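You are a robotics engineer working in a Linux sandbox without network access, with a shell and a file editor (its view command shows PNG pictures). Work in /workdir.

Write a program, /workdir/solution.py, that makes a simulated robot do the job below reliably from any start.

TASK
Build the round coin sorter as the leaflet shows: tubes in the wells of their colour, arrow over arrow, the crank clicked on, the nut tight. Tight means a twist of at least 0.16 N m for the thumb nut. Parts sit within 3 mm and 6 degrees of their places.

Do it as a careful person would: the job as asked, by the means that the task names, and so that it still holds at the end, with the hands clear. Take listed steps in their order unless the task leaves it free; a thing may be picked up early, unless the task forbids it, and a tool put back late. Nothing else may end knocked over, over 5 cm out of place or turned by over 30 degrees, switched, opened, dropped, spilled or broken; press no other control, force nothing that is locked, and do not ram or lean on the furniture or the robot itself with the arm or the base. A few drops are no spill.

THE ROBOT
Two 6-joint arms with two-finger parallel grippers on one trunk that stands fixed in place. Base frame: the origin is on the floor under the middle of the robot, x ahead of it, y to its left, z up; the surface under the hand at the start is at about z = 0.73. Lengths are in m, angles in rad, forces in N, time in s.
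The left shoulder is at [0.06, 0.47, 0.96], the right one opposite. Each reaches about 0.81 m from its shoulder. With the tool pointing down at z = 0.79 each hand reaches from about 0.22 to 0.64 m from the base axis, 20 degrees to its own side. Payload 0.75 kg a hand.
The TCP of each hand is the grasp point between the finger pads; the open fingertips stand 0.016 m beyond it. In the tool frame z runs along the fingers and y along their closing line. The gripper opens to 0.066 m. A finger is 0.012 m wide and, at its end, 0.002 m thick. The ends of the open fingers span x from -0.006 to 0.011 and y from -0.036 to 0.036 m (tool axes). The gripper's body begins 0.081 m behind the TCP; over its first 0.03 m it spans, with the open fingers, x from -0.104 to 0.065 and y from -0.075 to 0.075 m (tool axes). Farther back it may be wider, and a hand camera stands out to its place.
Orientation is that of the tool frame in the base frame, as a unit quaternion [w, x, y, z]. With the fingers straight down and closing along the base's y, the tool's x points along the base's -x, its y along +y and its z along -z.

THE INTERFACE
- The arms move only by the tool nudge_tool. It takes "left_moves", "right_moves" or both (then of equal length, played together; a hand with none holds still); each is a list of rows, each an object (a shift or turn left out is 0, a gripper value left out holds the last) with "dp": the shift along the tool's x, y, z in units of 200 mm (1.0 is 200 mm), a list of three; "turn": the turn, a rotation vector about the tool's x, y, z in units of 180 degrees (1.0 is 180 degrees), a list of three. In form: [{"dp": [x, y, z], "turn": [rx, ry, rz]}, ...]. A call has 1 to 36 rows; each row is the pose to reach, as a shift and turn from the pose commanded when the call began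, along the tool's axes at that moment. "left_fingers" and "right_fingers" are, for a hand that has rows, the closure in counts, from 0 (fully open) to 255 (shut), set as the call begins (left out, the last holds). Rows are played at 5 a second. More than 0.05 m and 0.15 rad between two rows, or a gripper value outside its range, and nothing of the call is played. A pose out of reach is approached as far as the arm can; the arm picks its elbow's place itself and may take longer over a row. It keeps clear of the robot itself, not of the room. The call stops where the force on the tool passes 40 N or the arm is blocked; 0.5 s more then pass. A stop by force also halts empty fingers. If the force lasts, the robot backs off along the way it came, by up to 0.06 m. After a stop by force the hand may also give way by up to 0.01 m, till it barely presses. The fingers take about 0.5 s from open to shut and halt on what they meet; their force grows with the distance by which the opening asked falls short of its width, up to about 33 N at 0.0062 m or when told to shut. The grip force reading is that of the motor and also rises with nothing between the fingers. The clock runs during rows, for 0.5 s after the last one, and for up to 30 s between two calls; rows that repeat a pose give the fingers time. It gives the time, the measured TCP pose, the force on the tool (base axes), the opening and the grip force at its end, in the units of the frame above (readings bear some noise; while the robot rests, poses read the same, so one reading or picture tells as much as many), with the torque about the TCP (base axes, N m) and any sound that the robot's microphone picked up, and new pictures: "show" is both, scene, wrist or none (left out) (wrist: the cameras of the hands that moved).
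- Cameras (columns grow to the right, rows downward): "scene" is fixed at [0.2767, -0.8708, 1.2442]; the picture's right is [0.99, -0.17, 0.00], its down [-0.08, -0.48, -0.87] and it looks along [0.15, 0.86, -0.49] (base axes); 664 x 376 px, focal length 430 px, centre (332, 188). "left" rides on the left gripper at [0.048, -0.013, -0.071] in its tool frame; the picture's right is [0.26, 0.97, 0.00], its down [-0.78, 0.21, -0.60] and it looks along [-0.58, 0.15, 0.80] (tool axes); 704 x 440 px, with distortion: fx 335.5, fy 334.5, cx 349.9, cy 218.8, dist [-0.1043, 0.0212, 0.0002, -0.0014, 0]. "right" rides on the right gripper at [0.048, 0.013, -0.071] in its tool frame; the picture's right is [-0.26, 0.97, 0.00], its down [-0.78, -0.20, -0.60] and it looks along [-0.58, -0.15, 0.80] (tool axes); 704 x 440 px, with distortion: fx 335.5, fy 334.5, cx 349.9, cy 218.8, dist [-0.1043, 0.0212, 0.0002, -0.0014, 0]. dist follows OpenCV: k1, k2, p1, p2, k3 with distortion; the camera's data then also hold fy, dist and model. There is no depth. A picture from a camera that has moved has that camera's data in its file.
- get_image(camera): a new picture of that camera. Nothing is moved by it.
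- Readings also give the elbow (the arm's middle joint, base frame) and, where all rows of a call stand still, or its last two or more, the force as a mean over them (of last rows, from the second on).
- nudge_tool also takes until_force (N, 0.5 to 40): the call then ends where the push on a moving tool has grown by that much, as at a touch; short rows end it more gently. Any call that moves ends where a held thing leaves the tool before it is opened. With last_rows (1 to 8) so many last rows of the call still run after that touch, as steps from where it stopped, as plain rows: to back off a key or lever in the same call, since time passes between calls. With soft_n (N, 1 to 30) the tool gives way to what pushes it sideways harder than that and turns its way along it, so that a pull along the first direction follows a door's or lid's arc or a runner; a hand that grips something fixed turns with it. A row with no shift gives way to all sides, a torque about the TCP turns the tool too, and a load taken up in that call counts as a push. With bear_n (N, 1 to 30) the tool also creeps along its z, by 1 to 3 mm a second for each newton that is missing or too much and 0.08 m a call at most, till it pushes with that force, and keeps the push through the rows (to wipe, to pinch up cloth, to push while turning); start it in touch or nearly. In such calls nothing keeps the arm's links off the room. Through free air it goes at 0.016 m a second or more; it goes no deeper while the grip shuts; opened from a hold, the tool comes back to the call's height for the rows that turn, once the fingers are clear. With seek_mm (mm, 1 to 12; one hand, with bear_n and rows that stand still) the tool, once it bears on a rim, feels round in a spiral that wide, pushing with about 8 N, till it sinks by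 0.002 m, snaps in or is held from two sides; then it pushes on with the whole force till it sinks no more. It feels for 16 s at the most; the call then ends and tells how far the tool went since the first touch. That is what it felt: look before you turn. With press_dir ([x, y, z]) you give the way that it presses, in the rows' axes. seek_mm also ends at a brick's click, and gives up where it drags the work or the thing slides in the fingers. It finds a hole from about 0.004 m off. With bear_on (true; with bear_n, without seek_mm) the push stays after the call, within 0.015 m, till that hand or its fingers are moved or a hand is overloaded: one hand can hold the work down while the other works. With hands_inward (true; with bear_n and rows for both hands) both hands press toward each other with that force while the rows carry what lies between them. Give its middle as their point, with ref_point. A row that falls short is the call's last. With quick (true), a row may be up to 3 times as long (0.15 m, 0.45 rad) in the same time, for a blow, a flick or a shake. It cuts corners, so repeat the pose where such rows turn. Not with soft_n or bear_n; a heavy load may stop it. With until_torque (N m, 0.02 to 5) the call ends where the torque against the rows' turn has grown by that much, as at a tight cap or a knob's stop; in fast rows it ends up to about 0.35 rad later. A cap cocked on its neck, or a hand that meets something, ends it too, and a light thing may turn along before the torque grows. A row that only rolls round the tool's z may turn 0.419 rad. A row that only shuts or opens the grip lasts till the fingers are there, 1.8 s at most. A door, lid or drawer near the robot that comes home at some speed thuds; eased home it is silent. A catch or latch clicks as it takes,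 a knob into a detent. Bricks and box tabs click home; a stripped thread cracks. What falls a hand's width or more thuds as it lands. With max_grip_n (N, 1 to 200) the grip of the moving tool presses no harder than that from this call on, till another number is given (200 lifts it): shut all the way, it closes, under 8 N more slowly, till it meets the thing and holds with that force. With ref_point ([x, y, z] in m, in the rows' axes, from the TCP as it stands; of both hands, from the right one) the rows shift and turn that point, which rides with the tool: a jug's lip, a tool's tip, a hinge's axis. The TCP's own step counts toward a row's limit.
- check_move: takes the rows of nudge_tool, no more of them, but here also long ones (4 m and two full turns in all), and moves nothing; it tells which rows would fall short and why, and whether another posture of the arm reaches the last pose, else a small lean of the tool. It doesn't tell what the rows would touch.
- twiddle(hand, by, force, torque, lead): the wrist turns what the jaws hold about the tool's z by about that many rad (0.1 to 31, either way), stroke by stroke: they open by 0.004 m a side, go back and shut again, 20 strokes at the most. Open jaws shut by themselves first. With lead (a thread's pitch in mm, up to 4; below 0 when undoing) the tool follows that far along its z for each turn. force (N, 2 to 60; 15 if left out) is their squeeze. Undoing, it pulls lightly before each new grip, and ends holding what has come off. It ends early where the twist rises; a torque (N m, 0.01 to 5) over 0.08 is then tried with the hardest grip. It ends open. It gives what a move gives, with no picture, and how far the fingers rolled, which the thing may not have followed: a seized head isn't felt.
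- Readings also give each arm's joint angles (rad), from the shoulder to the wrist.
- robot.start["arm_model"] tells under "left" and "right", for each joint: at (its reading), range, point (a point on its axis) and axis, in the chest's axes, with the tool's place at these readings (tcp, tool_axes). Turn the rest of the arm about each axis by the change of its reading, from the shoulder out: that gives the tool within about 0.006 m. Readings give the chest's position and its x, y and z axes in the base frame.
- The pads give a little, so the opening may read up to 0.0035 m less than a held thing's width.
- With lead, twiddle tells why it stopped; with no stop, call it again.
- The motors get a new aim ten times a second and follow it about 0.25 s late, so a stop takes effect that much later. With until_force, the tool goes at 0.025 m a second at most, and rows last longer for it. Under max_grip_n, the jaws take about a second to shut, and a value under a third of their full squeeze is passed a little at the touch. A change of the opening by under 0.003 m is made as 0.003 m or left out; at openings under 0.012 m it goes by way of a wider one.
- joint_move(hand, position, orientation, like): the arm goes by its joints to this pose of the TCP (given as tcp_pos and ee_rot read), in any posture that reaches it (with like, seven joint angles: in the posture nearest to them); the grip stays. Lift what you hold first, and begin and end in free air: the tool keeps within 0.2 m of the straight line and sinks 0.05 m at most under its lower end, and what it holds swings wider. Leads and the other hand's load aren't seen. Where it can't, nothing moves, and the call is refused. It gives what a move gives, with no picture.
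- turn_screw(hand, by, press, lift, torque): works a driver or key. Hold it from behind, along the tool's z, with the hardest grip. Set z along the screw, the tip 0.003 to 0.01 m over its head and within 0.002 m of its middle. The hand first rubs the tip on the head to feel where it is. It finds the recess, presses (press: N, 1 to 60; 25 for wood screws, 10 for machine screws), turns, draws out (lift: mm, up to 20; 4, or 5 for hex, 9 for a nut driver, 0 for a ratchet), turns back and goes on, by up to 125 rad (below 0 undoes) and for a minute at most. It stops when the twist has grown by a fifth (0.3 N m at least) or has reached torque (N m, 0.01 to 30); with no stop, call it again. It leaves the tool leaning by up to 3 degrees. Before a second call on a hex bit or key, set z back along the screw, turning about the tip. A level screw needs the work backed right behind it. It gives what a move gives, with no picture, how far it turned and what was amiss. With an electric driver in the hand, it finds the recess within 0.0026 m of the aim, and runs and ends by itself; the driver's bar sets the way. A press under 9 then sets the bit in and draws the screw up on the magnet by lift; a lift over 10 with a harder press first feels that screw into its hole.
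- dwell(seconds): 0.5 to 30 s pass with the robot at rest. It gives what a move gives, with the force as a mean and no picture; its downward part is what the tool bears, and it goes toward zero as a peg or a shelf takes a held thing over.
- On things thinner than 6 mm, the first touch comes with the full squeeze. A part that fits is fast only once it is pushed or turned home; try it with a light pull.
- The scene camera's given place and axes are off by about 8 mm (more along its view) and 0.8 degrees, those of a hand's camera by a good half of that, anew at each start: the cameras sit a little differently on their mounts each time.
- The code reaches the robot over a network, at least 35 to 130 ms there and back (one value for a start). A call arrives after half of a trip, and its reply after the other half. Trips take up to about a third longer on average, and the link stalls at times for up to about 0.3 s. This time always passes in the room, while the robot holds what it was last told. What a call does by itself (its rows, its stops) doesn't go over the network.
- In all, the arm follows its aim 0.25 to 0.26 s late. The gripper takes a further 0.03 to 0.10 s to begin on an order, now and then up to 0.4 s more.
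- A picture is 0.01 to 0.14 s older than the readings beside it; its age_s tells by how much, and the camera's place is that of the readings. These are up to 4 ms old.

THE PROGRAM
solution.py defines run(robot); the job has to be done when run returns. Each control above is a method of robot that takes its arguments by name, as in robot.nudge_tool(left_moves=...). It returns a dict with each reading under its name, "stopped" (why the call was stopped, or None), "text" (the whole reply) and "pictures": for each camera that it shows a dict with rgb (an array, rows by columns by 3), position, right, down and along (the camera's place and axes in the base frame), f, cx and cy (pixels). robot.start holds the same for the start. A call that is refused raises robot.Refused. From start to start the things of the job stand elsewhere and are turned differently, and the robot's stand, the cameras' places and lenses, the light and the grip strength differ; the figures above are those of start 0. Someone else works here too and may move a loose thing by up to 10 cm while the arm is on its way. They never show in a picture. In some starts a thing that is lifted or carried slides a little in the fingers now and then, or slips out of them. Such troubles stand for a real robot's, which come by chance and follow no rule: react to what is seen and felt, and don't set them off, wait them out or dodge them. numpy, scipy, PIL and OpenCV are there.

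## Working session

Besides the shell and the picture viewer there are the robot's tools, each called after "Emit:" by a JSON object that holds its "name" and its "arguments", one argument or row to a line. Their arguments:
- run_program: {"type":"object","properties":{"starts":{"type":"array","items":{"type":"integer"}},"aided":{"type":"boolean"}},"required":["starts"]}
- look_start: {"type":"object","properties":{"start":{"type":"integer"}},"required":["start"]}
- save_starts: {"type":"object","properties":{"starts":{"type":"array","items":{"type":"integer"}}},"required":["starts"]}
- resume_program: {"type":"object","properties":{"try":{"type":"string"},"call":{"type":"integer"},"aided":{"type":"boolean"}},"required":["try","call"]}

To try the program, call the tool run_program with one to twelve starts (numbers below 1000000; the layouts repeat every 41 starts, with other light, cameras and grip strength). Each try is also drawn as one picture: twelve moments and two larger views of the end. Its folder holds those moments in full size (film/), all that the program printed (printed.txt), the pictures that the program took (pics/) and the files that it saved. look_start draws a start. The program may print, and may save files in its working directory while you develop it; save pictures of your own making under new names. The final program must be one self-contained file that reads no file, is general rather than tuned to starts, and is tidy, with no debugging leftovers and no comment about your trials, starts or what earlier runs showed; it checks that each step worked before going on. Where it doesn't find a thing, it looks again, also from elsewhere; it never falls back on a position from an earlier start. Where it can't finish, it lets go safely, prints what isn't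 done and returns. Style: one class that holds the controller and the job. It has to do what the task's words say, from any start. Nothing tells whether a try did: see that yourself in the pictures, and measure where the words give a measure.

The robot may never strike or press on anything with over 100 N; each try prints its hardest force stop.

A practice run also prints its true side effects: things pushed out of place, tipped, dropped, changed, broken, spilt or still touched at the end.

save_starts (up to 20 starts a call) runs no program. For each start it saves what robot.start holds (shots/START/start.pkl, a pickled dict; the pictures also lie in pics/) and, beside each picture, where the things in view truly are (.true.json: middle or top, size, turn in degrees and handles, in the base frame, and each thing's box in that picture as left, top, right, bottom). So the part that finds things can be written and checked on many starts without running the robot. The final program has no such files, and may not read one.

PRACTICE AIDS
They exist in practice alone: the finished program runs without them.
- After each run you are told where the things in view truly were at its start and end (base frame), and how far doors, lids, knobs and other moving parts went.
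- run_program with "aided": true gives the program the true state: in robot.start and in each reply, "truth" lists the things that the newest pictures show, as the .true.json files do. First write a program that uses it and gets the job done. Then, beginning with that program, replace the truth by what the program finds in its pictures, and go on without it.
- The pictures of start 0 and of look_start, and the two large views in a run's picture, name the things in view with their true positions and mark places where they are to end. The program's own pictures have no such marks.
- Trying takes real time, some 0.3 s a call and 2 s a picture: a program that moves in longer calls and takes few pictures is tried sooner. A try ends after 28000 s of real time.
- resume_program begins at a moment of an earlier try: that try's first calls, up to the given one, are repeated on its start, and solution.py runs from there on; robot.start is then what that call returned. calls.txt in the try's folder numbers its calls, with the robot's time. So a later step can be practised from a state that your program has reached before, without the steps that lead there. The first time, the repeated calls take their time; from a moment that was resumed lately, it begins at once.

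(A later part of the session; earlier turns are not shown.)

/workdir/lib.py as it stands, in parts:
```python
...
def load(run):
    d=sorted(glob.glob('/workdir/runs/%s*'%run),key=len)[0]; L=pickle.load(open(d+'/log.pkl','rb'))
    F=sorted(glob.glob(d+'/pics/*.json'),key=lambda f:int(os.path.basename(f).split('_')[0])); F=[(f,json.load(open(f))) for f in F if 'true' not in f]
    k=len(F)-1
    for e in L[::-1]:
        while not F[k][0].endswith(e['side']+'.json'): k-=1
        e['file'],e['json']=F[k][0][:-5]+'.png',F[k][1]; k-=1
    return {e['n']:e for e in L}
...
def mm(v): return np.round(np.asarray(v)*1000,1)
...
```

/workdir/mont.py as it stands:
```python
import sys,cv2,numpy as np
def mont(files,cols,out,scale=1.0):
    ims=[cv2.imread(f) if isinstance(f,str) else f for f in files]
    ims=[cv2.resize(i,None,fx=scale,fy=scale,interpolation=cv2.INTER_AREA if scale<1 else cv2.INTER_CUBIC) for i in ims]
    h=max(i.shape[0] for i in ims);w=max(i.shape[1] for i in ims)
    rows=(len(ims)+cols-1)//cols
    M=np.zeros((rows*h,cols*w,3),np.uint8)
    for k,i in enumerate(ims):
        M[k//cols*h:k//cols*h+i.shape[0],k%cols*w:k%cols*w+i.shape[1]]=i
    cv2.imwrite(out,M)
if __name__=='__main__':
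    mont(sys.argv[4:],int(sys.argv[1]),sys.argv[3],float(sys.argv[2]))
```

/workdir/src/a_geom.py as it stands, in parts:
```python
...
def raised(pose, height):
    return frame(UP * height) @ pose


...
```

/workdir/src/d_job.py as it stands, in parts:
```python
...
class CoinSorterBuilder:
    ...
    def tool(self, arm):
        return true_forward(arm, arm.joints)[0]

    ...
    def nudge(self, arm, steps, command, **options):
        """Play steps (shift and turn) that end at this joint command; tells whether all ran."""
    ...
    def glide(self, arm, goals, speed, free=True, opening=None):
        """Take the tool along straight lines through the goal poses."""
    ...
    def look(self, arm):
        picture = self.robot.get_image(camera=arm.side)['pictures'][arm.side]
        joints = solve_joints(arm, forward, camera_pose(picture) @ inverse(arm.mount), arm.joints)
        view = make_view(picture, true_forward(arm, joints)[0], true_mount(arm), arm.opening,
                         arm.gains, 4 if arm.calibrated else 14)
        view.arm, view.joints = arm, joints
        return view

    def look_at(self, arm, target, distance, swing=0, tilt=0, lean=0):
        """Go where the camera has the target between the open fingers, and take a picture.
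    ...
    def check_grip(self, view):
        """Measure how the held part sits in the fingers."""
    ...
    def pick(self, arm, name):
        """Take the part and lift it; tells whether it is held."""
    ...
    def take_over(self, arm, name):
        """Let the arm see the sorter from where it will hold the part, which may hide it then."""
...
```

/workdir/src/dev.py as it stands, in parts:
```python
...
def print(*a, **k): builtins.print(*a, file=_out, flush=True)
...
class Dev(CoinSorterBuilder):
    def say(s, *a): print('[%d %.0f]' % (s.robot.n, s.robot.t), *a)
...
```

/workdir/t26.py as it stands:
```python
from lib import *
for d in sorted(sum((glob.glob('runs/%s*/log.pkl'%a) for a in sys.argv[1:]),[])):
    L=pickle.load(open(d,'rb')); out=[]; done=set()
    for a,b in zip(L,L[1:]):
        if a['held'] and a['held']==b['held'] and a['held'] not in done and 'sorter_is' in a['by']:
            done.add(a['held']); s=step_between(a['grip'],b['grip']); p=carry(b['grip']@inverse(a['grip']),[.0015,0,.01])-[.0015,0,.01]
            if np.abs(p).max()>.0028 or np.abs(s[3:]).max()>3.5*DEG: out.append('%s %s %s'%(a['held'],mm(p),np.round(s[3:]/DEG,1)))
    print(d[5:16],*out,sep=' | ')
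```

```bash
cd /workdir; python3 - <<'E'
from lib import *
L=load('033_start90')
for n in sorted(L):
    if 460<=n<=486:
        e=L[n]; print(n,e['by'],e['side'],e['file'],mm(e['tool'][:3,3]), 'crank' in e['poses'] and mm(e['poses']['crank'][:3,3]))
print({k:mm(v[:3,3]) for k,v in L[465]['poses'].items()})
ims=[cv2.imread(L[n]['file']) for n in (463,465,476,478) if n in L]
im=np.vstack([np.hstack(ims[:2]),np.hstack(ims[2:4])]); cv2.imwrite('v/m.png',im)
E
grep -n "crank" -A14 src/a_geom.py | sed -n 1,60p
```

```text
460 look_at/inspect left /workdir/runs/033_start90/pics/509_left.png [371.8  67.5 959.1] [ 448.3 -206.9  734.6]
463 take_over/fit_part right /workdir/runs/033_start90/pics/512_right.png [419.9  34.9 916.4] [ 448.3 -206.9  734.6]
465 look_closely/pick right /workdir/runs/033_start90/pics/514_right.png [ 437.3 -220.3  816.3] [ 448.3 -206.9  734.6]
476 look_at/search right /workdir/runs/033_start90/pics/526_right.png [ 367.1 -191.4  938.2] False
478 look_at/search right /workdir/runs/033_start90/pics/528_right.png [ 348.9 -151.9  938.1] False
480 look_at/search right /workdir/runs/033_start90/pics/530_right.png [ 324.3 -274.5  937.2] False
482 look_at/search right /workdir/runs/033_start90/pics/532_right.png [ 462.3 -264.1  936.3] False
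484 look_at/search right /workdir/runs/033_start90/pics/534_right.png [ 503.1 -135.4  936.8] False
486 look_at/search right /workdir/runs/033_start90/pics/536_right.png [ 216.9 -184.6  937.1] False
{'base': array([419.2,  35.4, 751.6]), 'purple tube': array([467. ,  14.9, 734.7]), 'green tube': array([438.7, -12.7, 734.8]), 'orange tube': array([398. , -11.6, 734.9]), 'yellow tube': array([371.5,  56.7, 734.8]), 'teal tube': array([400.2,  83.8, 734.4]), 'red tube': array([439.7,  83. , 734.5]), 'white tube': array([467.8,  54.7, 734.7]), 'blue tube': array([371.3,  17. , 734.5]), 'coin wheel': array([417.9,  36.1, 820.8]), 'gauge plate': array([418.9,  35.6, 816.3]), 'hopper ring': array([417.9,  35.2, 819.6]), 'crank': array([ 448.3, -206.9,  734.6]), 'collar': array([ 367.4, -225.2,  734.9]), 'thumb nut': array([ 577.8, -410.3,  734.9]), 'first pillar': array([480.1, -28.5, 737.1]), 'second pillar': array([482.3,  97. , 738.4]), 'third pillar': array([354.8, -25.2, 738.5]), 'fourth pillar': array([357.5,  99.4, 737.9])}
214:def draw_crank():
215-    edges = [arc(0, 0, 16, 18), arc(0, 0, 16, 7.6), arc(0, 0, 0, 18, -60, 240),
216-             arc(0, -60, 35.7, 10), arc(0, -60, 18, 10), arc(0, -60, 40.8, 7)]
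217-    edges += [line((x, -14, 14.4), (x, -56, 14.4)) for x in (-7.7, 7.7)]
218-    solids = [cylinder(0, 0, 18, 0, 16, [(0, 0, 7.6)], True), cylinder(0, -60, 10, 18, 37, (), True)]
219-    arm = [cylinder(0, -y, 7.7, 8, 14.4) for y in range(22, 64, 8)]
220-    return shape(edges, solids + arm, (210, 55, 50), [arc(0, -60, 40, 4)[::2]], 360,
221-                 grips=axial_grips(9, range(50, 131, 10)) + axial_grips(9, range(-130, -49, 10)),
222-                 width=36 * MM, seat=seat(0, 0, 86), entry=27 * MM)
223-
224-
225-def draw_collar():
226-    return shape([arc(0, 0, 10, 12), arc(0, 0, 10, 7.5), arc(0, 0, 0, 12)],
227-                 [cylinder(0, 0, 12, 0, 10, [(0, 0, 7.5)], True)], (220, 218, 212),
228-                 [arc(0, 0, 10, 9.7)[::3]], 0, grips=axial_grips(9), width=24 * MM,
--
246:          'crank': draw_crank(), 'collar': draw_collar(), 'thumb nut': draw_nut()}
247-HELD_SHAPES = {**SHAPES, **{name: draw_pillar(angle, True) for name, angle in PILLARS.items()}}
248-PARTS = list(SHAPES)[1:]
249-THREAD = 6 * MM               # how far the nut runs down from its seat on the thread's start
```

View /workdir/v/m.png

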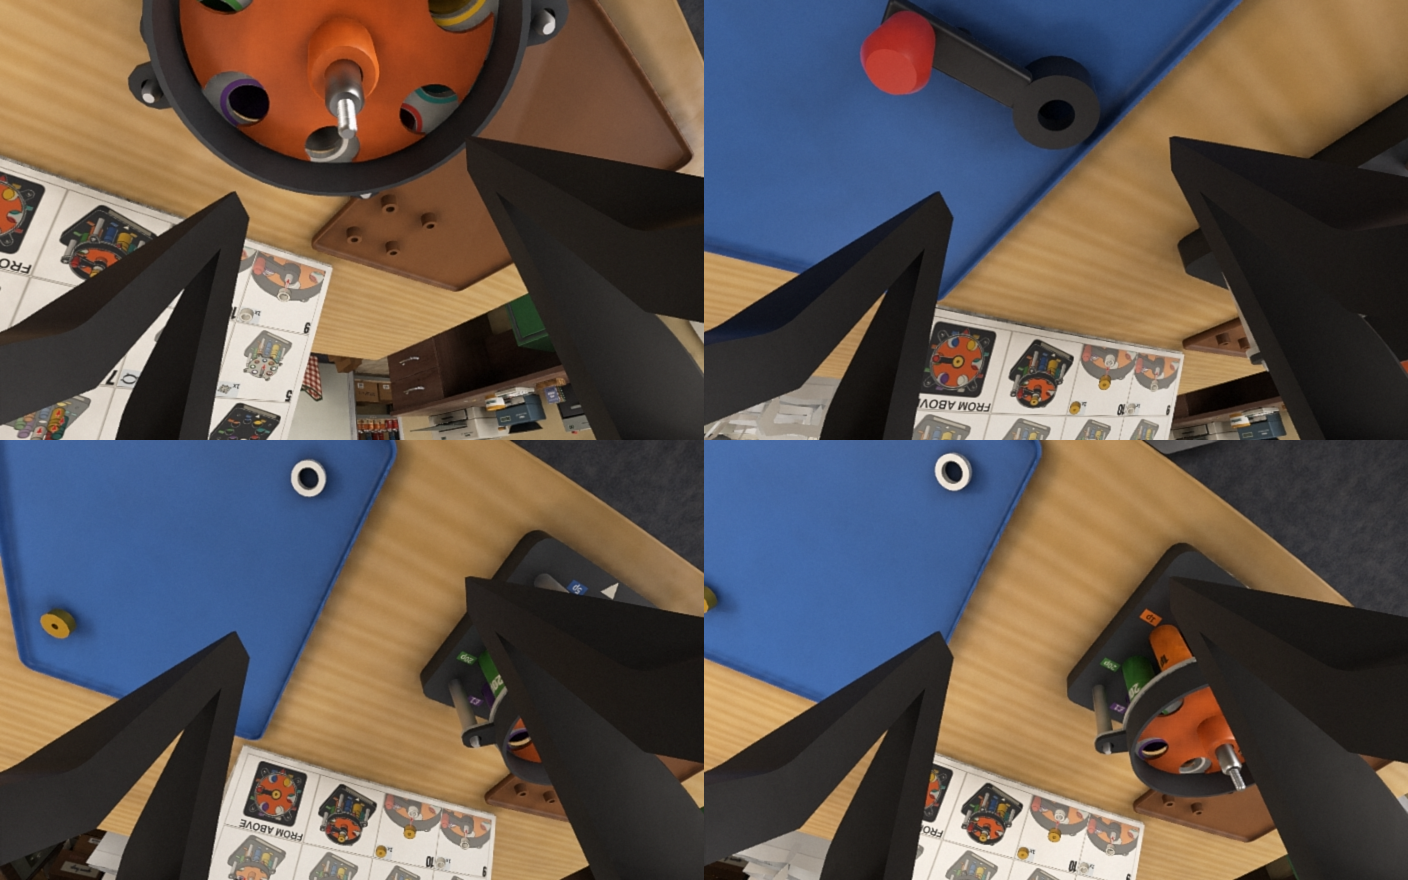

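```bash
cd /workdir; cat mk.py; cat src/c_arm.py | sed -n 1,137p; python3 t26.py 033 | tail -20
```

```text
"""mk.py 'script body' [verbose] [checkpoint file, call]...  -> solution.py (dev build)"""
import sys,textwrap
src=''.join(open('/workdir/src/%s.py'%f).read() for f in('a_geom','b_vision','c_arm','d_job','dev'))
st=[(open(f,'rb').read(),int(n),f) for f,n in zip(sys.argv[3::2],sys.argv[4::2])]
src+='VERBOSE=%s\nSTATES=%r\ndef script(b):\n%s\n'%(sys.argv[2] if len(sys.argv)>2 else 0,st,textwrap.indent(sys.argv[1],'    '))
compile(src,'s','exec');open('/workdir/solution.py','w').write(src)


# ---------------------------------------------------------------- arms

JOINTS = [0, 1, 3, 4, 5, 6]   # the readings that belong to real joints
HAND_LENGTH = 0.2             # from the wrist's centre to the TCP
ROLL_LIMIT = 2.8              # of the wrist's last joint, either way
REACH = 0.586                 # from the shoulder to the wrist's centre, the elbow still bent

STIFFNESS = np.array([75, 300, 200, 40, 40, 20])   # of the joints, in N m per rad
SINKING = np.array([0, 1, 0, 0, 0, 0])              # the joints' directions as the hand goes down

# An arm's calibration: joint offsets, the camera's shift and turn on its mount, the sag of four
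# joints per metre of lever, and the shift of the whole arm. These are their plausible sizes.
CALIBRATION_SPREAD = np.r_[0.02, 0.02, 0.02, [0.06] * 3, [0.004] * 3, [0.006] * 3, [0.015] * 4,
                           0.004, 0.004, 0.006]
VIEW_SPREAD = np.r_[[0.2 * MM] * 3, [0.06 * DEG] * 3]   # how exactly one view tells the base's pose


def make_arm(side, start):
    model, chest = start['arm_model'][side], np.array(start['chest position'])
    axes = np.array(model['axis'])[JOINTS]
    tool = frame(chest + model['tcp'],
                 Rotation.from_matrix(np.transpose(model['tool_axes'])).as_matrix())
    points = chest + np.array(model['point'])[JOINTS]
    # The last joint is counted about the tool's z, the way a screw goes in, on either arm.
    sense = np.r_[np.ones(5), np.sign(axes[5] @ tool[:3, 2])]
    zero = np.array(model['at'])[JOINTS] * sense
    return Record(side=side, axes=axes * (sense / np.linalg.norm(axes, axis=1))[:, None],
                  points=points, sense=sense, zero=zero, tool=tool, shoulder=points[1],
                  mount=inverse(tool) @ camera_pose(start['pictures'][side]),
                  joints=zero, command=None, direction=np.zeros(6), friction=np.zeros((2, 6)),
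                  calibration=np.zeros(19), calibrated=False, gains=np.ones(3), held=None, grip=None)


def forward(arm, joints):
    """The tool's pose as the robot reckons it, and its Jacobian."""
    pose, axes, points = np.eye(4), [], []
    for axis, point, angle in zip(arm.axes, arm.points, joints - arm.zero):
        axes.append(pose[:3, :3] @ axis)
        points.append(carry(pose, point))
        rotation = turn(axis * angle)
        pose = pose @ frame(point - rotation @ point, rotation)
    pose = pose @ arm.tool
    return pose, np.vstack([np.cross(axes, pose[:3, 3] - points).T, np.transpose(axes)])


def true_forward(arm, joints, calibration=None):
    """Where the tool really is at these joint readings, and its Jacobian."""
    c = arm.calibration if calibration is None else calibration
    sag = forward(arm, joints)[1][2] * np.r_[0, c[12:16], 0]
    pose, jacobian = forward(arm, joints + c[:6] + sag)
    return frame(c[16:]) @ pose, jacobian


def true_mount(arm, calibration=None):
    return moved(arm.mount, (arm.calibration if calibration is None else calibration)[6:12])


def solve_joints(arm, model, pose, joints):
    """Joint angles near the given ones at which `model` puts the tool at the pose."""
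    for _ in range(25):
        now, jacobian = model(arm, joints)
        step = np.linalg.solve(jacobian.T @ jacobian + 1e-7 * np.eye(6),
                               jacobian.T @ step_between(now, pose))
        joints = joints + step / max(1, np.abs(step).max() / 0.4)
        if np.abs(step).max() < 1e-5:
            break
    return joints


def stretch(arm, pose):
    return np.linalg.norm(carry(pose, [0, 0, -HAND_LENGTH]) - arm.shoulder)


def within_reach(arm, pose, pivot=None, limit=REACH):
    """The pose, tilted about the pivot (else the TCP) as far as it takes for the arm to reach it."""
    pivot = pose[:3, 3] if pivot is None else pivot
    axis = np.cross(pivot - arm.shoulder, UP)
    axis /= np.linalg.norm(axis)
    for _ in range(40):
        excess = stretch(arm, pose) - limit
        if excess < 1e-4:
            break
        pose = frame(pivot, turn(axis * min(excess / 0.3, 0.05))) @ frame(-pivot) @ pose
    return pose


def heading(arm, point):
    return np.arctan2(point[1] - arm.shoulder[1], point[0] - arm.shoulder[0])


def lead(arm, joints, direction):
    """By how much each joint's command must lead it to overcome weight and friction."""
    weight = forward(arm, joints)[1][2] * [0, 0.048, 0.02, 0, 0.01, 0]
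    friction = np.array([2.7, 7, 2.5, 1.5, 2.5, 2.5]) * 1e-3 + np.abs(weight) * [0, 0.55, 0.2, 0, 0, 0]
    return weight + direction * friction + np.where(direction > 0, *arm.friction)


def point_jacobian(arm, point):
    """How each joint shifts the tool's `point` and turns the tool."""
    tool, jacobian = true_forward(arm, arm.joints)
    jacobian[:3] += np.cross(jacobian[3:].T, tool[:3, :3] @ point).T
    return jacobian


def wrist_step(arm, point, wanted):
    """The step of the wrist's joints that shifts the tool's `point` by x, y and turns it by a yaw.

    They have far less play than the others, and the slight tilt that comes with it does no harm.
    """
    return np.r_[np.zeros(3), np.linalg.solve(point_jacobian(arm, point)[[0, 1, 5], 3:], wanted)]


def hand_points(opening):
    """Points on the surface of the fingers, the gripper's body and the camera, in tool axes."""
    points = []
    for depth in (0, 4, 8, 12, 16, 22, 28, 36):
        far, near, thick = -1.5 - 0.36 * depth, 8.4 + 0.2 * depth, 2.5 + 0.44 * depth
        points += [(x, side * (opening / MM / 2 + y), 16 - depth) for side in (-1, 1)
                   for x, y in ((far, 0), (near, 0), (near, thick), (3, thick), (far, 2.5))]
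    points += [(x, y, -81) for x in range(-104, 66, 24) for y in range(-75, 76, 25)]
    points += [(x, y, z) for x, z in ((66, -57), (48, -70)) for y in range(-36, 37, 8)]
    return np.array(points) * MM


def clearance(points, things):
    """The least distance of each set of points from things given as (shape, pose)."""
    least = np.full(points.shape[:-2], 0.1)
    for form, pose in things:
        local = carry(inverse(pose), points)
        for solid in form.solids:
            radial = np.linalg.norm(local[..., :2] - solid.centre, axis=-1) - solid.radius
            for *centre, radius in solid.holes:
                radial = np.maximum(radial, radius - np.linalg.norm(local[..., :2] - centre, axis=-1))
            least = np.minimum(least, np.maximum(radial, local[..., 2] - solid.high).min(-1))
    return least
033_start42
033_start51
033_start60
033_start82
033_start83 | second pillar [0.7 0.7 7.8] [0.1 0.3 0.5]
033_start84
033_start85
033_start86
033_start87
033_start88 | coin wheel [-0.4  1.4  7.6] [-0.5 -0.1  5.2]
033_start89
033_start90
```

```bash
cd /workdir; cat src/a_geom.py
```

```text
"""Build the round coin sorter with two soft arms and their hand cameras.

Each arm first calibrates itself by looking at the sorter's base from several sides. The base is
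pulled to where both arms reach it. Then every part is found by its outline and colour, picked up,
measured in the fingers, lowered into its place and inspected there.

Poses are 4 x 4 matrices, lengths are in m; only the drawings of the parts are in mm.
"""
from types import SimpleNamespace as Record

import cv2
import numpy as np
from scipy.optimize import least_squares
from scipy.spatial.transform import Rotation

MM = 1e-3
DEG = np.pi / 180
UP = np.array([0.0, 0.0, 1.0])


# ---------------------------------------------------------------- poses

def turn(vector):
    return cv2.Rodrigues(np.asarray(vector, float))[0]


def frame(position=(0, 0, 0), rotation=np.eye(3)):
    pose = np.eye(4)
    pose[:3, :3], pose[:3, 3] = rotation, position
    return pose


def upright(position, yaw=0.0):
    return frame(position, turn(UP * yaw))


def inverse(pose):
    return frame(-pose[:3, :3].T @ pose[:3, 3], pose[:3, :3].T)


def carry(pose, points):
    return np.asarray(points) @ pose[:3, :3].T + pose[:3, 3]


def raised(pose, height):
    return frame(UP * height) @ pose


def moved(pose, step):
    """The pose shifted by step[:3] and turned about its own origin by step[3:], in outer axes."""
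    return frame(pose[:3, 3] + step[:3], turn(step[3:]) @ pose[:3, :3])


def step_between(start, end):
    rotation = Rotation.from_matrix(end[:3, :3] @ start[:3, :3].T)
    return np.r_[end[:3, 3] - start[:3, 3], rotation.as_rotvec()]


def yaw_of(pose):
    return np.arctan2(pose[1, 0], pose[0, 0])


def lean_of(pose):
    return np.arccos(np.clip(pose[2, 2], -1, 1))


def wrap(angle, period=2 * np.pi):
    return (angle + period / 2) % period - period / 2


def polar(radius, degrees):
    return radius * np.cos(degrees * DEG), radius * np.sin(degrees * DEG)


def pointing_down(yaw, tilt, lean=0.0):
    """Tool axes with the fingers tilted from straight down toward the heading `yaw`."""
    return turn(UP * yaw) @ turn([0, -tilt, 0]) @ turn([lean, 0, 0]) @ np.diag([-1.0, 1, -1])


# ---------------------------------------------------------------- drawings of the parts

def arc(x, y, z, radius, start=0, end=360):
    """Samples of an edge: each row holds a point and the edge's direction there."""
    count = int(np.clip(radius * 3, 12, 90) * (end - start) / 360) + 1
    c, s = polar(1, start + (np.arange(count) + 0.5) * (end - start) / count)
    return np.c_[x + radius * c, y + radius * s, np.full(count, z), -s, c, np.zeros(count)]


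def line(start, end, spacing=3.0):
    span = np.subtract(end, start)
    length = np.linalg.norm(span)
    along = np.linspace(0.18, 0.82, max(3, int(0.64 * length / spacing)))
    return np.c_[start + along[:, None] * span, np.tile(span / length, (len(along), 1))]


def outline(corners, z, spacing=3.0):
    points = [(x, y, z) for x, y in corners]
    return np.vstack([line(a, b, spacing) for a, b in zip(points, points[1:] + points[:1])])


def cylinder(x, y, radius, low, high, holes=(), outlined=False):
    """An upright solid with round holes; `outlined` if its two sides show as edges."""
    return Record(centre=np.array([x, y]) * MM, radius=radius * MM, low=low * MM, high=high * MM,
                  holes=np.reshape(holes, (-1, 3)) * MM, outlined=outlined)


def shape(edges, solids, colour, painted, period, slack=16 * MM, **handling):
    """A part: its edges, the upright cylinders it is made of, and points that show its colour.

    `period` is the turn after which it looks the same (0 for a round part).
    """
    edges = np.vstack(edges) * [MM, MM, MM, 1, 1, 1]
    return Record(edges=edges, solids=solids, colour=np.array(colour, float),
                  painted=np.vstack(painted)[:, :3] * MM, period=period * DEG,
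                  height=max(s.high for s in solids), slack=slack, **handling)


def seat(x, y, z):
    return frame(np.array([x, y, z]) * MM)


def axial_grips(height, yaws=range(-180, 180, 10)):
    """Ways to take a round part: the point between the pads, and the hand's heading."""
    return [(np.array([0, 0, height]) * MM, yaw * DEG) for yaw in yaws]


# name: direction of its well on the base, the coin's diameter, colour; in the leaflet's order
TUBES = {
    'purple tube': (-22.5, 23.43, (135, 70, 170)), 'green tube': (292.5, 21.4, (85, 155, 60)),
    'orange tube': (247.5, 20.3, (235, 125, 40)), 'blue tube': (202.5, 18.0, (55, 105, 190)),
    'yellow tube': (157.5, 28.4, (235, 195, 35)), 'teal tube': (112.5, 27.3, (50, 155, 145)),
    'red tube': (67.5, 25.9, (200, 55, 45)), 'white tube': (22.5, 24.5, (215, 210, 205))}
PILLARS = {'first pillar': -45, 'second pillar': 45, 'third pillar': 225, 'fourth pillar': 135}
WELLS = [(*polar(52, angle), coin / 2) for angle, coin, _ in TUBES.values()]
CORNERS = (45, 135, 225, 315)


def draw_base():
    edges = [arc(x, y, 0, coin + 3.65) for x, y, coin in WELLS]
    edges += [arc(*polar(88, a), 0, 4.3) for a in CORNERS]
    label = np.array([(4.55, 9.07), (-4.55, 9.07), (-4.55, -9.07), (4.55, -9.07)])
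    edges += [outline(label + (1.5 * x, 1.5 * y), 0, 2.2) for x, y, _ in WELLS]
    edges += [outline([(-93.35, 0), (-79.9, -8.3), (-79.9, 8.3)], 0, 1.8),
              outline([(90, 90), (-95, 90), (-95, -90), (90, -90)], 0, 6)]
    webs = [(np.array([*polar(48, a), -2]) * MM, (a + flip) * DEG)
            for a in (0, 225, 270, 315) for flip in (0, 180)]
    solids = [cylinder(0, 0, 82, -22, 0, [(x, y, coin + 3.65) for x, y, coin in WELLS])]
    solids += [cylinder(*polar(88, a), 28, -22, 0) for a in CORNERS]
    return shape(edges, solids, (72, 74, 78),
                 [arc(0, 0, 0, 20), [(*polar(73, a), 0, 0, 0, 0) for a in CORNERS]], 360,
                 grips=webs, width=14 * MM, slack=5 * MM, seat=seat(0, 0, 0))


def draw_tube(angle, coin, colour):
    inner, outer = coin / 2 + 0.1, coin / 2 + 3.1
    return shape([arc(0, 0, 75, inner), arc(0, 0, 75, outer), arc(0, 0, 3, outer)],
                 [cylinder(0, 0, outer, 3, 75, [(0, 0, inner)], True)], colour,
                 [arc(0, 0, 75, inner + 1.5)[::3]], 0, grips=axial_grips(66), width=2 * outer * MM,
                 slack=6 * MM, seat=seat(*polar(52, angle), -16.7), entry=12 * MM)


def draw_pillar(angle, held=False):
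    """A pillar stands in a socket, so its lower peg shows only while it is held."""
    return shape([arc(0, 0, 14, 7), arc(0, 0, 78, 7), arc(0, 0, 92, 2.5)] + held * [arc(0, 0, 2.3, 4)],
                 [cylinder(0, 0, 4, 2.3, 14, (), held), cylinder(0, 0, 7, 14, 78, (), True),
                  cylinder(0, 0, 4, 78, 90, (), True)],
                 (190, 170, 160), [[(0, 0, z) for z in range(35, 90, 8)]], 0,
                 grips=axial_grips(66), width=14 * MM, seat=seat(*polar(88, angle), -14),
                 slack=10 * MM, entry=14 * MM)


def draw_ears():
    edges = [arc(*polar(88, a), 4, 4.95) for a in CORNERS]
    edges += [arc(*polar(88, a), 4, 10.8, a - 90, a + 90) for a in CORNERS]
    solids = [cylinder(*polar(r, a), 10.8, 0, 4, [(*polar(88, a), 4.95)])
              for a in CORNERS for r in (80, 88)]
    return edges, solids


def draw_plate():
    edges, solids = draw_ears()
    edges += [arc(x, y, 4, coin + rim) for x, y, coin in WELLS for rim in (0, 3.5)]
    edges += [arc(0, 0, 4, 74, a + 14, a + 76) for a in (45, 225, 315)]
    edges += [outline([(-88, 0), (-74.5, -9), (-74.5, 9)], 4, 2),
              arc(0, 0, 4, 7), arc(0, 0, 49, 7), arc(0, 0, 64.5, 3)]
    solids += [cylinder(0, 0, 74, 0, 4, WELLS), cylinder(-78, 0, 9, 0, 4),
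               cylinder(0, 0, 7, 4, 49, (), True), cylinder(0, 0, 3, 49, 64.5, (), True)]
    return shape(edges, solids, (215, 212, 205), [arc(0, 0, 4, 24)[::6]], 360,
                 grips=axial_grips(28), width=14 * MM, seat=seat(0, 0, 64), entry=14 * MM)


def draw_ring():
    edges, solids = draw_ears()
    edges += [arc(0, 0, 24, 72), arc(0, 0, 24, 68.9), arc(0, 0, 0, 68.9)]
    solids += [cylinder(0, 0, 72, 0, 24, [(0, 0, 68.9)], True)]
    # The ring is taken by its wall just ahead of an ear, which the hand's camera then sees.
    wall = [(np.array([*polar(70.45, a + side * off), 13]) * MM, (a + side * (off + 90)) * DEG)
            for a in CORNERS for off in (16, 22) for side in (-1, 1)]
    return shape(edges, solids, (55, 56, 60), [arc(0, 0, 23, 70.45)[::6]], 90,
                 grips=wall, width=3 * MM, seat=seat(0, 0, 68), entry=10 * MM)


def draw_wheel():
    notches = range(30, 390, 60)
    edges = [arc(*polar(54.8, a), 3, 15.26, a + 63, a + 297) for a in notches]
    edges += [arc(0, 0, 3, 65.75, a + 15, a + 45) for a in notches]
    edges += [arc(0, 0, 26, 12.4), arc(0, 0, 26, 7.4)]
    solids = [cylinder(0, 0, 65.75, 0, 3, [(*polar(54.8, a), 15.26) for a in notches]),
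              cylinder(0, 0, 13.9, 3, 25, [(0, 0, 7.4)], True)]
    return shape(edges, solids, (230, 115, 55), [arc(0, 0, 3, 30)[::6]], 60,
                 grips=axial_grips(14), width=27.8 * MM, seat=seat(0, 0, 68), entry=45 * MM)


def draw_crank():
    edges = [arc(0, 0, 16, 18), arc(0, 0, 16, 7.6), arc(0, 0, 0, 18, -60, 240),
             arc(0, -60, 35.7, 10), arc(0, -60, 18, 10), arc(0, -60, 40.8, 7)]
    edges += [line((x, -14, 14.4), (x, -56, 14.4)) for x in (-7.7, 7.7)]
    solids = [cylinder(0, 0, 18, 0, 16, [(0, 0, 7.6)], True), cylinder(0, -60, 10, 18, 37, (), True)]
    arm = [cylinder(0, -y, 7.7, 8, 14.4) for y in range(22, 64, 8)]
    return shape(edges, solids + arm, (210, 55, 50), [arc(0, -60, 40, 4)[::2]], 360,
                 grips=axial_grips(9, range(50, 131, 10)) + axial_grips(9, range(-130, -49, 10)),
                 width=36 * MM, seat=seat(0, 0, 86), entry=27 * MM)


def draw_collar():
    return shape([arc(0, 0, 10, 12), arc(0, 0, 10, 7.5), arc(0, 0, 0, 12)],
                 [cylinder(0, 0, 12, 0, 10, [(0, 0, 7.5)], True)], (220, 218, 212),
                 [arc(0, 0, 10, 9.7)[::3]], 0, grips=axial_grips(9), width=24 * MM,
                 seat=seat(0, 0, 102.5), entry=10.5 * MM)


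def draw_nut():
    corners = [polar(14.1, a) for a in range(0, 360, 30)]
    # The nut is taken by two flats, with its axis on that of the wrist.
    flats = [(np.array([*polar(-1.5, a), 9]) * MM, a * DEG) for a in range(-165, 180, 30)]
    return shape([outline(corners, 14.5, 1), arc(0, 0, 14.5, 3.25), outline(corners, 3.5, 1)],
                 [cylinder(0, 0, 13.75, 3.5, 14.5, [(0, 0, 3.25)])], (205, 165, 60),
                 [arc(0, 0, 14.5, 8.5)[::3]], 30, grips=flats,
                 width=27.4 * MM, seat=seat(0, 0, 118.7), entry=9.8 * MM)


SHAPES = {'base': draw_base(),
          **{name: draw_tube(*data) for name, data in TUBES.items()},
          **{name: draw_pillar(angle) for name, angle in PILLARS.items()},
          'gauge plate': draw_plate(), 'hopper ring': draw_ring(), 'coin wheel': draw_wheel(),
          'crank': draw_crank(), 'collar': draw_collar(), 'thumb nut': draw_nut()}
HELD_SHAPES = {**SHAPES, **{name: draw_pillar(angle, True) for name, angle in PILLARS.items()}}
PARTS = list(SHAPES)[1:]
THREAD = 6 * MM               # how far the nut runs down from its seat on the thread's start
```

```bash
cd /workdir; cat > x2.py <<'E'
name='crank'
arm=b.arms[0]
b.take_over(arm,name)
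b.pick(arm,name)
b.say('picked', mm(arm.opening), b.reading['right_grasp_force'])
v=b.look(arm); b.check_grip(v)
top=b.tool(arm)
try:
    for k in range(1,9):
        b.glide(arm,[raised(top,0.02*k)],0.1,free=False)
        b.say(k,mm(b.tool(arm)[:3,3]),mm(arm.opening), b.reading['right_grasp_force'])
        v=b.look(arm); b.check_grip(v)
except Slipped as e:
    b.say('slipped',mm(b.tool(arm)[:3,3])); b.look(arm)
E
python3 mk.py "$(cat x2.py)" 1 runs/033_start90/ck_crank.pkl 460
```

```text
(no output)
```

Emit:
{"name": "resume_program", "arguments": {
  "try": "033_start90",
  "call": 460
}}

```text
start 90: the program ran to its end; ended at 813 s after 26 calls; force stops 1, the hardest at 40 N; side effects: none; picture: runs/034_start90/film.png
truly, at the start (base frame, m): round coin sorter base middle [0.508, -0.042, 0.741], turned -85.0 degrees; five pence tube middle [0.45, 0.328, 0.771], turned -90.0 degrees; one penny tube middle [0.37, 0.394, 0.771], turned -90.0 degrees; twenty pence tube middle [0.45, 0.196, 0.771], turned -90.0 degrees; one pound tube middle [0.37, 0.262, 0.771], turned -90.0 degrees; ten pence tube middle [0.45, 0.394, 0.771], turned -90.0 degrees; two pence tube middle [0.37, 0.328, 0.771], turned -90.0 degrees; fifty pence tube middle [0.37, 0.196, 0.771], turned -90.0 degrees; two pound tube middle [0.45, 0.262, 0.771], turned -90.0 degrees; pillar middle [0.555, 0.25, 0.78], turned -90.0 degrees; pillar middle [0.62, 0.25, 0.78], turned -90.0 degrees; pillar middle [0.555, 0.19, 0.78], turned -90.0 degrees; pillar middle [0.62, 0.19, 0.78], turned -90.0 degrees; gauge plate middle [0.57, -0.276, 0.766], turned -92.0 degrees; hopper ring middle [0.393, -0.373, 0.746], turned -92.0 degrees; coin wheel middle [0.59,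 0.357, 0.747], turned -90.0 degrees
truly, at the end (base frame, m): round coin sorter base middle [0.416, 0.033, 0.741], turned -92.0 degrees; five pence tube middle [0.37, 0.014, 0.773], turned -90.0 degrees; one penny tube middle [0.396, -0.015, 0.773], turned -77.0 degrees; twenty pence tube middle [0.437, -0.016, 0.773], turned -81.0 degrees; one pound tube middle [0.465, 0.011, 0.773], turned -90.0 degrees; ten pence tube middle [0.467, 0.051, 0.773], turned -91.0 degrees; two pence tube middle [0.439, 0.08, 0.773], turned -91.0 degrees; fifty pence tube middle [0.399, 0.081, 0.773], turned -91.0 degrees; two pound tube middle [0.371, 0.054, 0.773], turned -90.0 degrees; pillar middle [0.478, -0.032, 0.784], turned -93.0 degrees; pillar middle [0.354, -0.028, 0.784], turned -93.0 degrees; pillar middle [0.482, 0.093, 0.784], turned -91.0 degrees; pillar middle [0.357, 0.096, 0.784], turned -95.0 degrees; gauge plate middle [0.41, 0.033, 0.848], turned -91.0 degrees; hopper ring middle [0.417, 0.032, 0.832], turned -92.0 degrees; coin wheel middle [0.417, 0.033, 0.833], turned -91.0 degrees
real 80 s built 16
```

```bash
cd /workdir; cat runs/034_start90/log.txt | cut -c1-220; python3 - <<'E'
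from lib import *
L=load('034_start90')
ns=sorted(L); print(ns)
ims=[cv2.imread(L[n]['file'])[:300,100:600] for n in ns[2:11]]
while len(ims)<9: ims.append(ims[0]*0)
cv2.imwrite('v/m.png',np.vstack([np.hstack(ims[i:i+3]) for i in (0,3,6)]))
E
```

```text
resumed runs/033_start90/ck_crank.pkl
[460 771]   plan crank right yaw 50 tilt 16 stretch 0.415 0.571
[463 780]   sorter n568 s0.73 d[-0.7 -0.3  0.4] r[ 0.  -0.1  0.1] 
[463 780]   plan crank right yaw 50 tilt 16 stretch 0.415 0.571
[465 783]   plan crank right yaw 50 tilt 16 stretch 0.413 0.571
[468 787]    settle 2 [0.4 0.1 0.5] [-0.5 -0.5 -0.1]
[470 790]    lower (0.015,) [-0.1 -0.4 -0.9] [-0.7 -0.4  0.1] off [  0.  -18.8   0.1  -1.4  -4.3  -7.2] [-10.8, -7.2, 4.4] 0.048
[470 790]    settle 0 [-0.1 -0.4 -0.9] [-0.7 -0.4  0.1]
[471 792]   grasp crank True 35.3 36.0
[472 793] picked 35.3 28.1
[473 793]   grip n129 s0.69 d[ 1.4 -0.2 -0.2] r[-0.1 -0.5  0.8]
[474 796] 1 [ 443.9 -206.5  790.2] 35.3 28.1
[475 796]   grip n129 s0.74 d[ 0.1 -0.  -0.1] r[0.4 0.4 0.7]
[476 799] 2 [ 444.7 -209.1  810.7] 35.3 28.1
[477 799]   grip n129 s0.76 d[ 0. -0.  0.] r[0.  0.  0.1]
[478 802] 3 [ 444.6 -207.9  829.6] 35.3 27.8
[479 802]   grip n129 s0.74 d[ 0. -0. -0.] r[ 0. -0. -0.]
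[480 805] 4 [ 443.1 -207.7  849.8] 35.3 28.2
[481 805]   grip n129 s0.74 d[-0.  0.  0.] r[0. 0. 0.]
[482 808] 5 [ 444.7 -208.2  870.6] 35.3 28.1
[483 808]   grip n129 s0.74 d[ 0. -0. -0.] r[0. 0. 0.]
   !! stopped 484 stopped in row 4 (right hand): the held thing left the tool; the commanded pose is now the measured one
[485 813] slipped [ 445.6 -209.2  889.8]
[486 813] == checkpoint end
[463, 465, 473, 475, 477, 479, 481, 483, 486]
```

View /workdir/v/m.png

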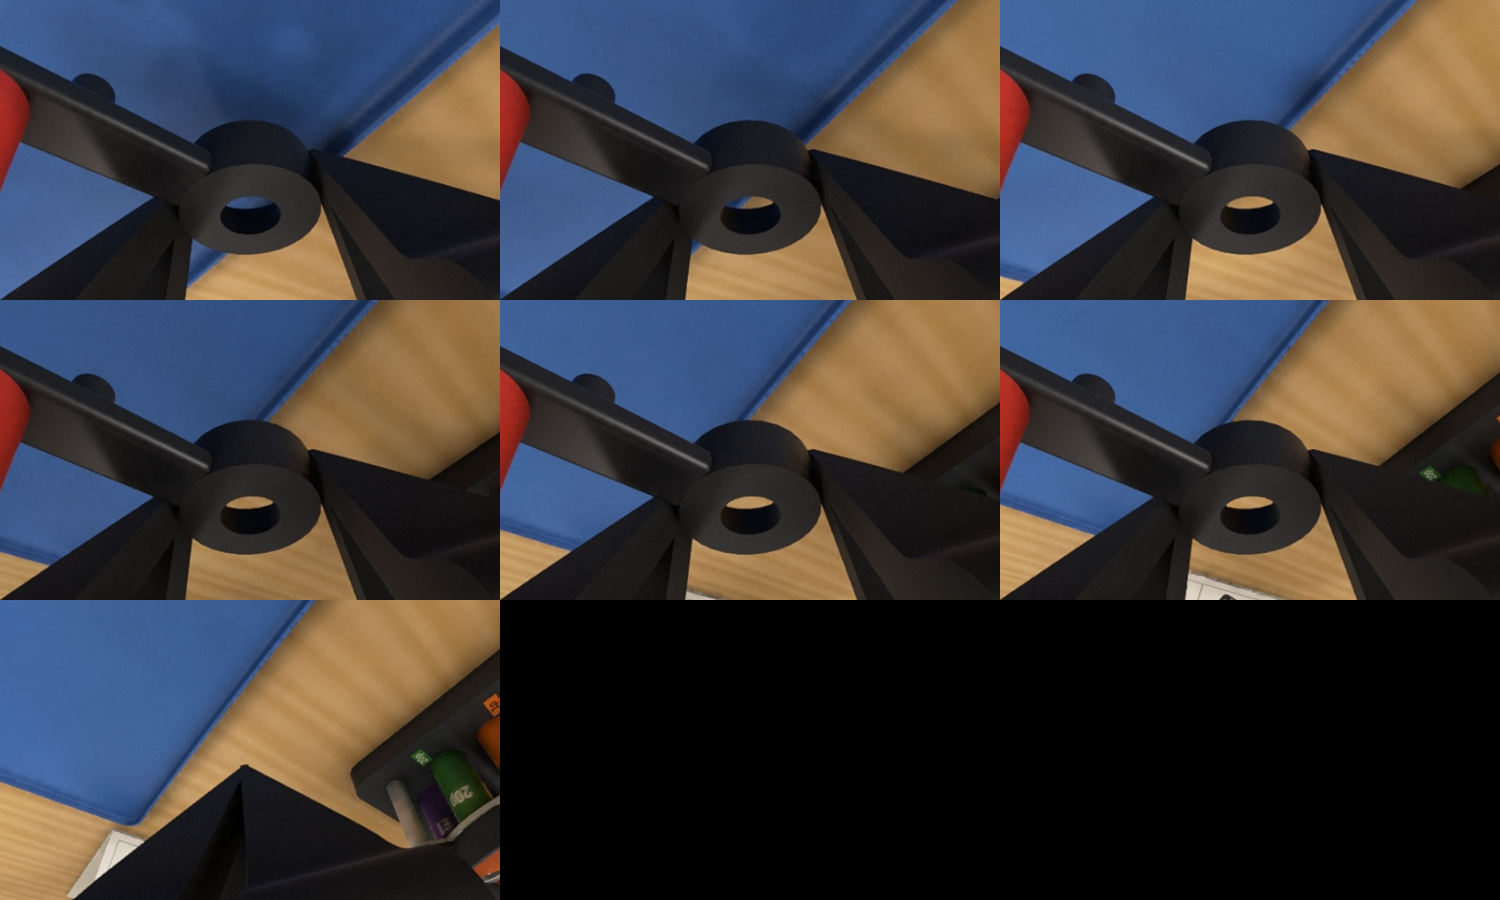

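View /workdir/runs/034_start90/film.png

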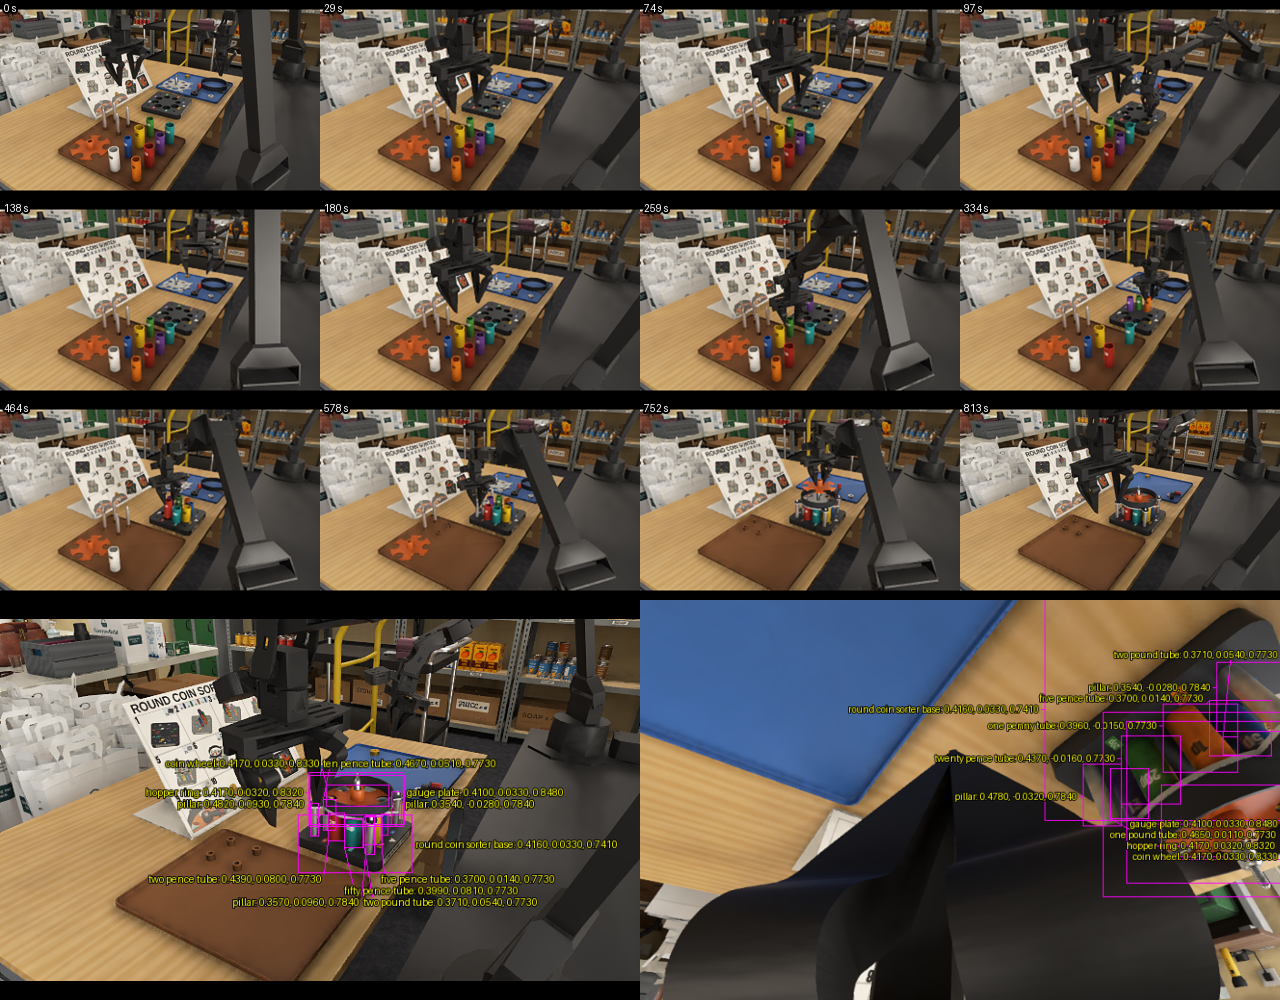

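```bash
cd /workdir; cat t26.py; for r in $(ls runs | cut -c1-3 | sort -u); do python3 t26.py $r 2>/dev/null | grep '|'; done; grep -l "left the tool" runs/*/log.txt
```

```text
from lib import *
for d in sorted(sum((glob.glob('runs/%s*/log.pkl'%a) for a in sys.argv[1:]),[])):
    L=pickle.load(open(d,'rb')); out=[]; done=set()
    for a,b in zip(L,L[1:]):
        if a['held'] and a['held']==b['held'] and a['held'] not in done and 'sorter_is' in a['by']:
            done.add(a['held']); s=step_between(a['grip'],b['grip']); p=carry(b['grip']@inverse(a['grip']),[.0015,0,.01])-[.0015,0,.01]
            if np.abs(p).max()>.0028 or np.abs(s[3:]).max()>3.5*DEG: out.append('%s %s %s'%(a['held'],mm(p),np.round(s[3:]/DEG,1)))
    print(d[5:16],*out,sep=' | ')
018_start10 | second pillar [-0.6 -1.1  7.2] [-0.4  0.5  0.9]
018_start5/ | purple tube [ 1.3 -1.8  3.5] [ 0.1 -1.6  0.5]
019_start16 | second pillar [-0.9 -1.5  2.8] [-1.   0.7  1.4]
023_start12 | collar [ 0.5 -0.7  3.2] [-0.1 -0.  -0.1]
026_start17 | green tube [1.1 0.2 4. ] [ 0.4 -0.4 -0.1]
027_start14 | hopper ring [ 0.6 -0.1  3.8] [ 0.7 -0.9 -1.6]
027_start19 | hopper ring [ 0.5 -0.6 -2.1] [ 1.5 -7.6 -2.1]
030_start14 | first pillar [ 2.3 -0.4  5.8] [ 0.  -0.1  0.1]
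030_start19 | fourth pillar [-0.5 -0.4  7.7] [-0.7  0.3  0.3]
031_start43 | fourth pillar [ 0.  -0.8  9.5] [-1.3 -0.3  0.1]
031_start45 | first pillar [ 1.1 -0.6  3.6] [ 0.1 -0.3  0.1] | third pillar [ 0.1 -0.7  5.2] [-0.1 -0.1  0.1]
031_start47 | second pillar [-1.1  0.8  5.9] [0.2 0.2 0.4] | coin wheel [-0.5  1.3  1.1] [-0.1  0.2  4. ]
032_start44 | coin wheel [-1.   0.5  1.3] [0.  0.1 4.7] | thumb nut [-0.2 -0.1  3.8] [-0.2 -0.5  0. ]
032_start49 | coin wheel [-0.1 -0.4  7. ] [-0.3 -0.1 -0. ]
032_start51 | third pillar [ 3.6 -1.9  9.7] [-1.2 -5.  -0.4]
032_start55 | second pillar [-1.1  0.2 11. ] [ 0. -0. -0.]
033_start83 | second pillar [0.7 0.7 7.8] [0.1 0.3 0.5]
033_start88 | coin wheel [-0.4  1.4  7.6] [-0.5 -0.1  5.2]
runs/017_start2/log.txt
runs/033_start90/log.txt
runs/034_start90/log.txt
```

```bash
cd /workdir; grep -n "left the tool" -B6 -A3 runs/017_start2/log.txt | cut -c1-200; cat > x2.py <<'E'
name='crank'
arm=b.arms[0]
b.nudge(arm,[np.zeros(6)],arm.command,max_grip_n=10)
b.take_over(arm,name)
b.pick(arm,name)
b.say('picked', mm(arm.opening), b.reading['right_grasp_force'])
v=b.look(arm); b.check_grip(v)
top=b.tool(arm)
try:
    for k in (5,6,7,8):
        b.glide(arm,[raised(top,0.02*k)],0.1,free=False)
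        b.say(k,mm(b.tool(arm)[:3,3]),mm(arm.opening), b.reading['right_grasp_force'])
        v=b.look(arm); b.check_grip(v)
except Slipped as e:
    b.say('slipped',mm(b.tool(arm)[:3,3])); b.look_at(arm,np.array([.42,-.26,.735]),0.3)
E
python3 mk.py "$(cat x2.py)" 1 runs/033_start90/ck_crank.pkl 460
```

```text
38-[45 94]   sorter n570 s0.96 d[-1.1  1.5 -0.1] r[0.1 0.  0.1]
39-[45 94]   plan base left yaw -45 tilt 40 stretch 0.580 0.455
40-[47 98]    settle 0 [-1.   0.5 -2.7] [ 0.3  0.3 -0.1]
41-[48 100]    lower (0.015,) [-0.6  0.4  0.4] [0.2 0.2 0. ] off [ -1.7  -8.9 -11.8   3.2  -3.8  -5. ] [-8.9, 8.6, 4.1] 0.026
42-[48 100]    settle 0 [-0.6  0.4  0.4] [0.2 0.2 0. ]
43-[49 101]   grasp base True 13.9 14.0
44:   !! stopped 51 stopped in row 8 (left hand): the held thing left the tool; the commanded pose is now the measured one
45-[60 121]   base left [499.5  36.1 752.3] y-3.4 l0.1
46-[62 127]   sorter n557 s0.97 d[-0.8  1.4 -0.1] r[ 0.   0.  -0.1]
47-[62 127]   plan base left yaw -45 tilt 24 stretch 0.581 0.502
```

Emit:
{"name": "resume_program", "arguments": {
  "try": "033_start90",
  "call": 460
}}

```text
start 90: the program ran to its end; ended at 806 s after 21 calls; force stops 0; side effects: cs crank is still touched; picture: runs/035_start90/film.png
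truly, at the start (base frame, m): round coin sorter base middle [0.508, -0.042, 0.741], turned -85.0 degrees; five pence tube middle [0.45, 0.328, 0.771], turned -90.0 degrees; one penny tube middle [0.37, 0.394, 0.771], turned -90.0 degrees; twenty pence tube middle [0.45, 0.196, 0.771], turned -90.0 degrees; one pound tube middle [0.37, 0.262, 0.771], turned -90.0 degrees; ten pence tube middle [0.45, 0.394, 0.771], turned -90.0 degrees; two pence tube middle [0.37, 0.328, 0.771], turned -90.0 degrees; fifty pence tube middle [0.37, 0.196, 0.771], turned -90.0 degrees; two pound tube middle [0.45, 0.262, 0.771], turned -90.0 degrees; pillar middle [0.555, 0.25, 0.78], turned -90.0 degrees; pillar middle [0.62, 0.25, 0.78], turned -90.0 degrees; pillar middle [0.555, 0.19, 0.78], turned -90.0 degrees; pillar middle [0.62, 0.19, 0.78], turned -90.0 degrees; gauge plate middle [0.57, -0.276, 0.766], turned -92.0 degrees; hopper ring middle [0.393, -0.373, 0.746], turned -92.0 degrees; coin wheel middle [0.59, 0.357, 0.747], turned -90.0 degrees
truly, at the end (base frame, m): round coin sorter base middle [0.416, 0.033, 0.741], turned -92.0 degrees; five pence tube middle [0.37, 0.014, 0.773], turned -90.0 degrees; one penny tube middle [0.396, -0.015, 0.773], turned -77.0 degrees; twenty pence tube middle [0.437, -0.016, 0.773], turned -81.0 degrees; one pound tube middle [0.465, 0.011, 0.773], turned -90.0 degrees; ten pence tube middle [0.467, 0.051, 0.773], turned -91.0 degrees; two pence tube middle [0.439, 0.08, 0.773], turned -91.0 degrees; fifty pence tube middle [0.399, 0.081, 0.773], turned -91.0 degrees; two pound tube middle [0.371, 0.054, 0.773], turned -90.0 degrees; pillar middle [0.478, -0.032, 0.784], turned -93.0 degrees; pillar middle [0.354, -0.028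, 0.784], turned -93.0 degrees; pillar middle [0.482, 0.093, 0.784], turned -91.0 degrees; pillar middle [0.357, 0.096, 0.784], turned -95.0 degrees; gauge plate middle [0.41, 0.033, 0.848], turned -91.0 degrees; hopper ring middle [0.417, 0.032, 0.832], turned -92.0 degrees; coin wheel middle [0.417, 0.033, 0.833], turned -91.0 degrees
real 62 s built 16
```

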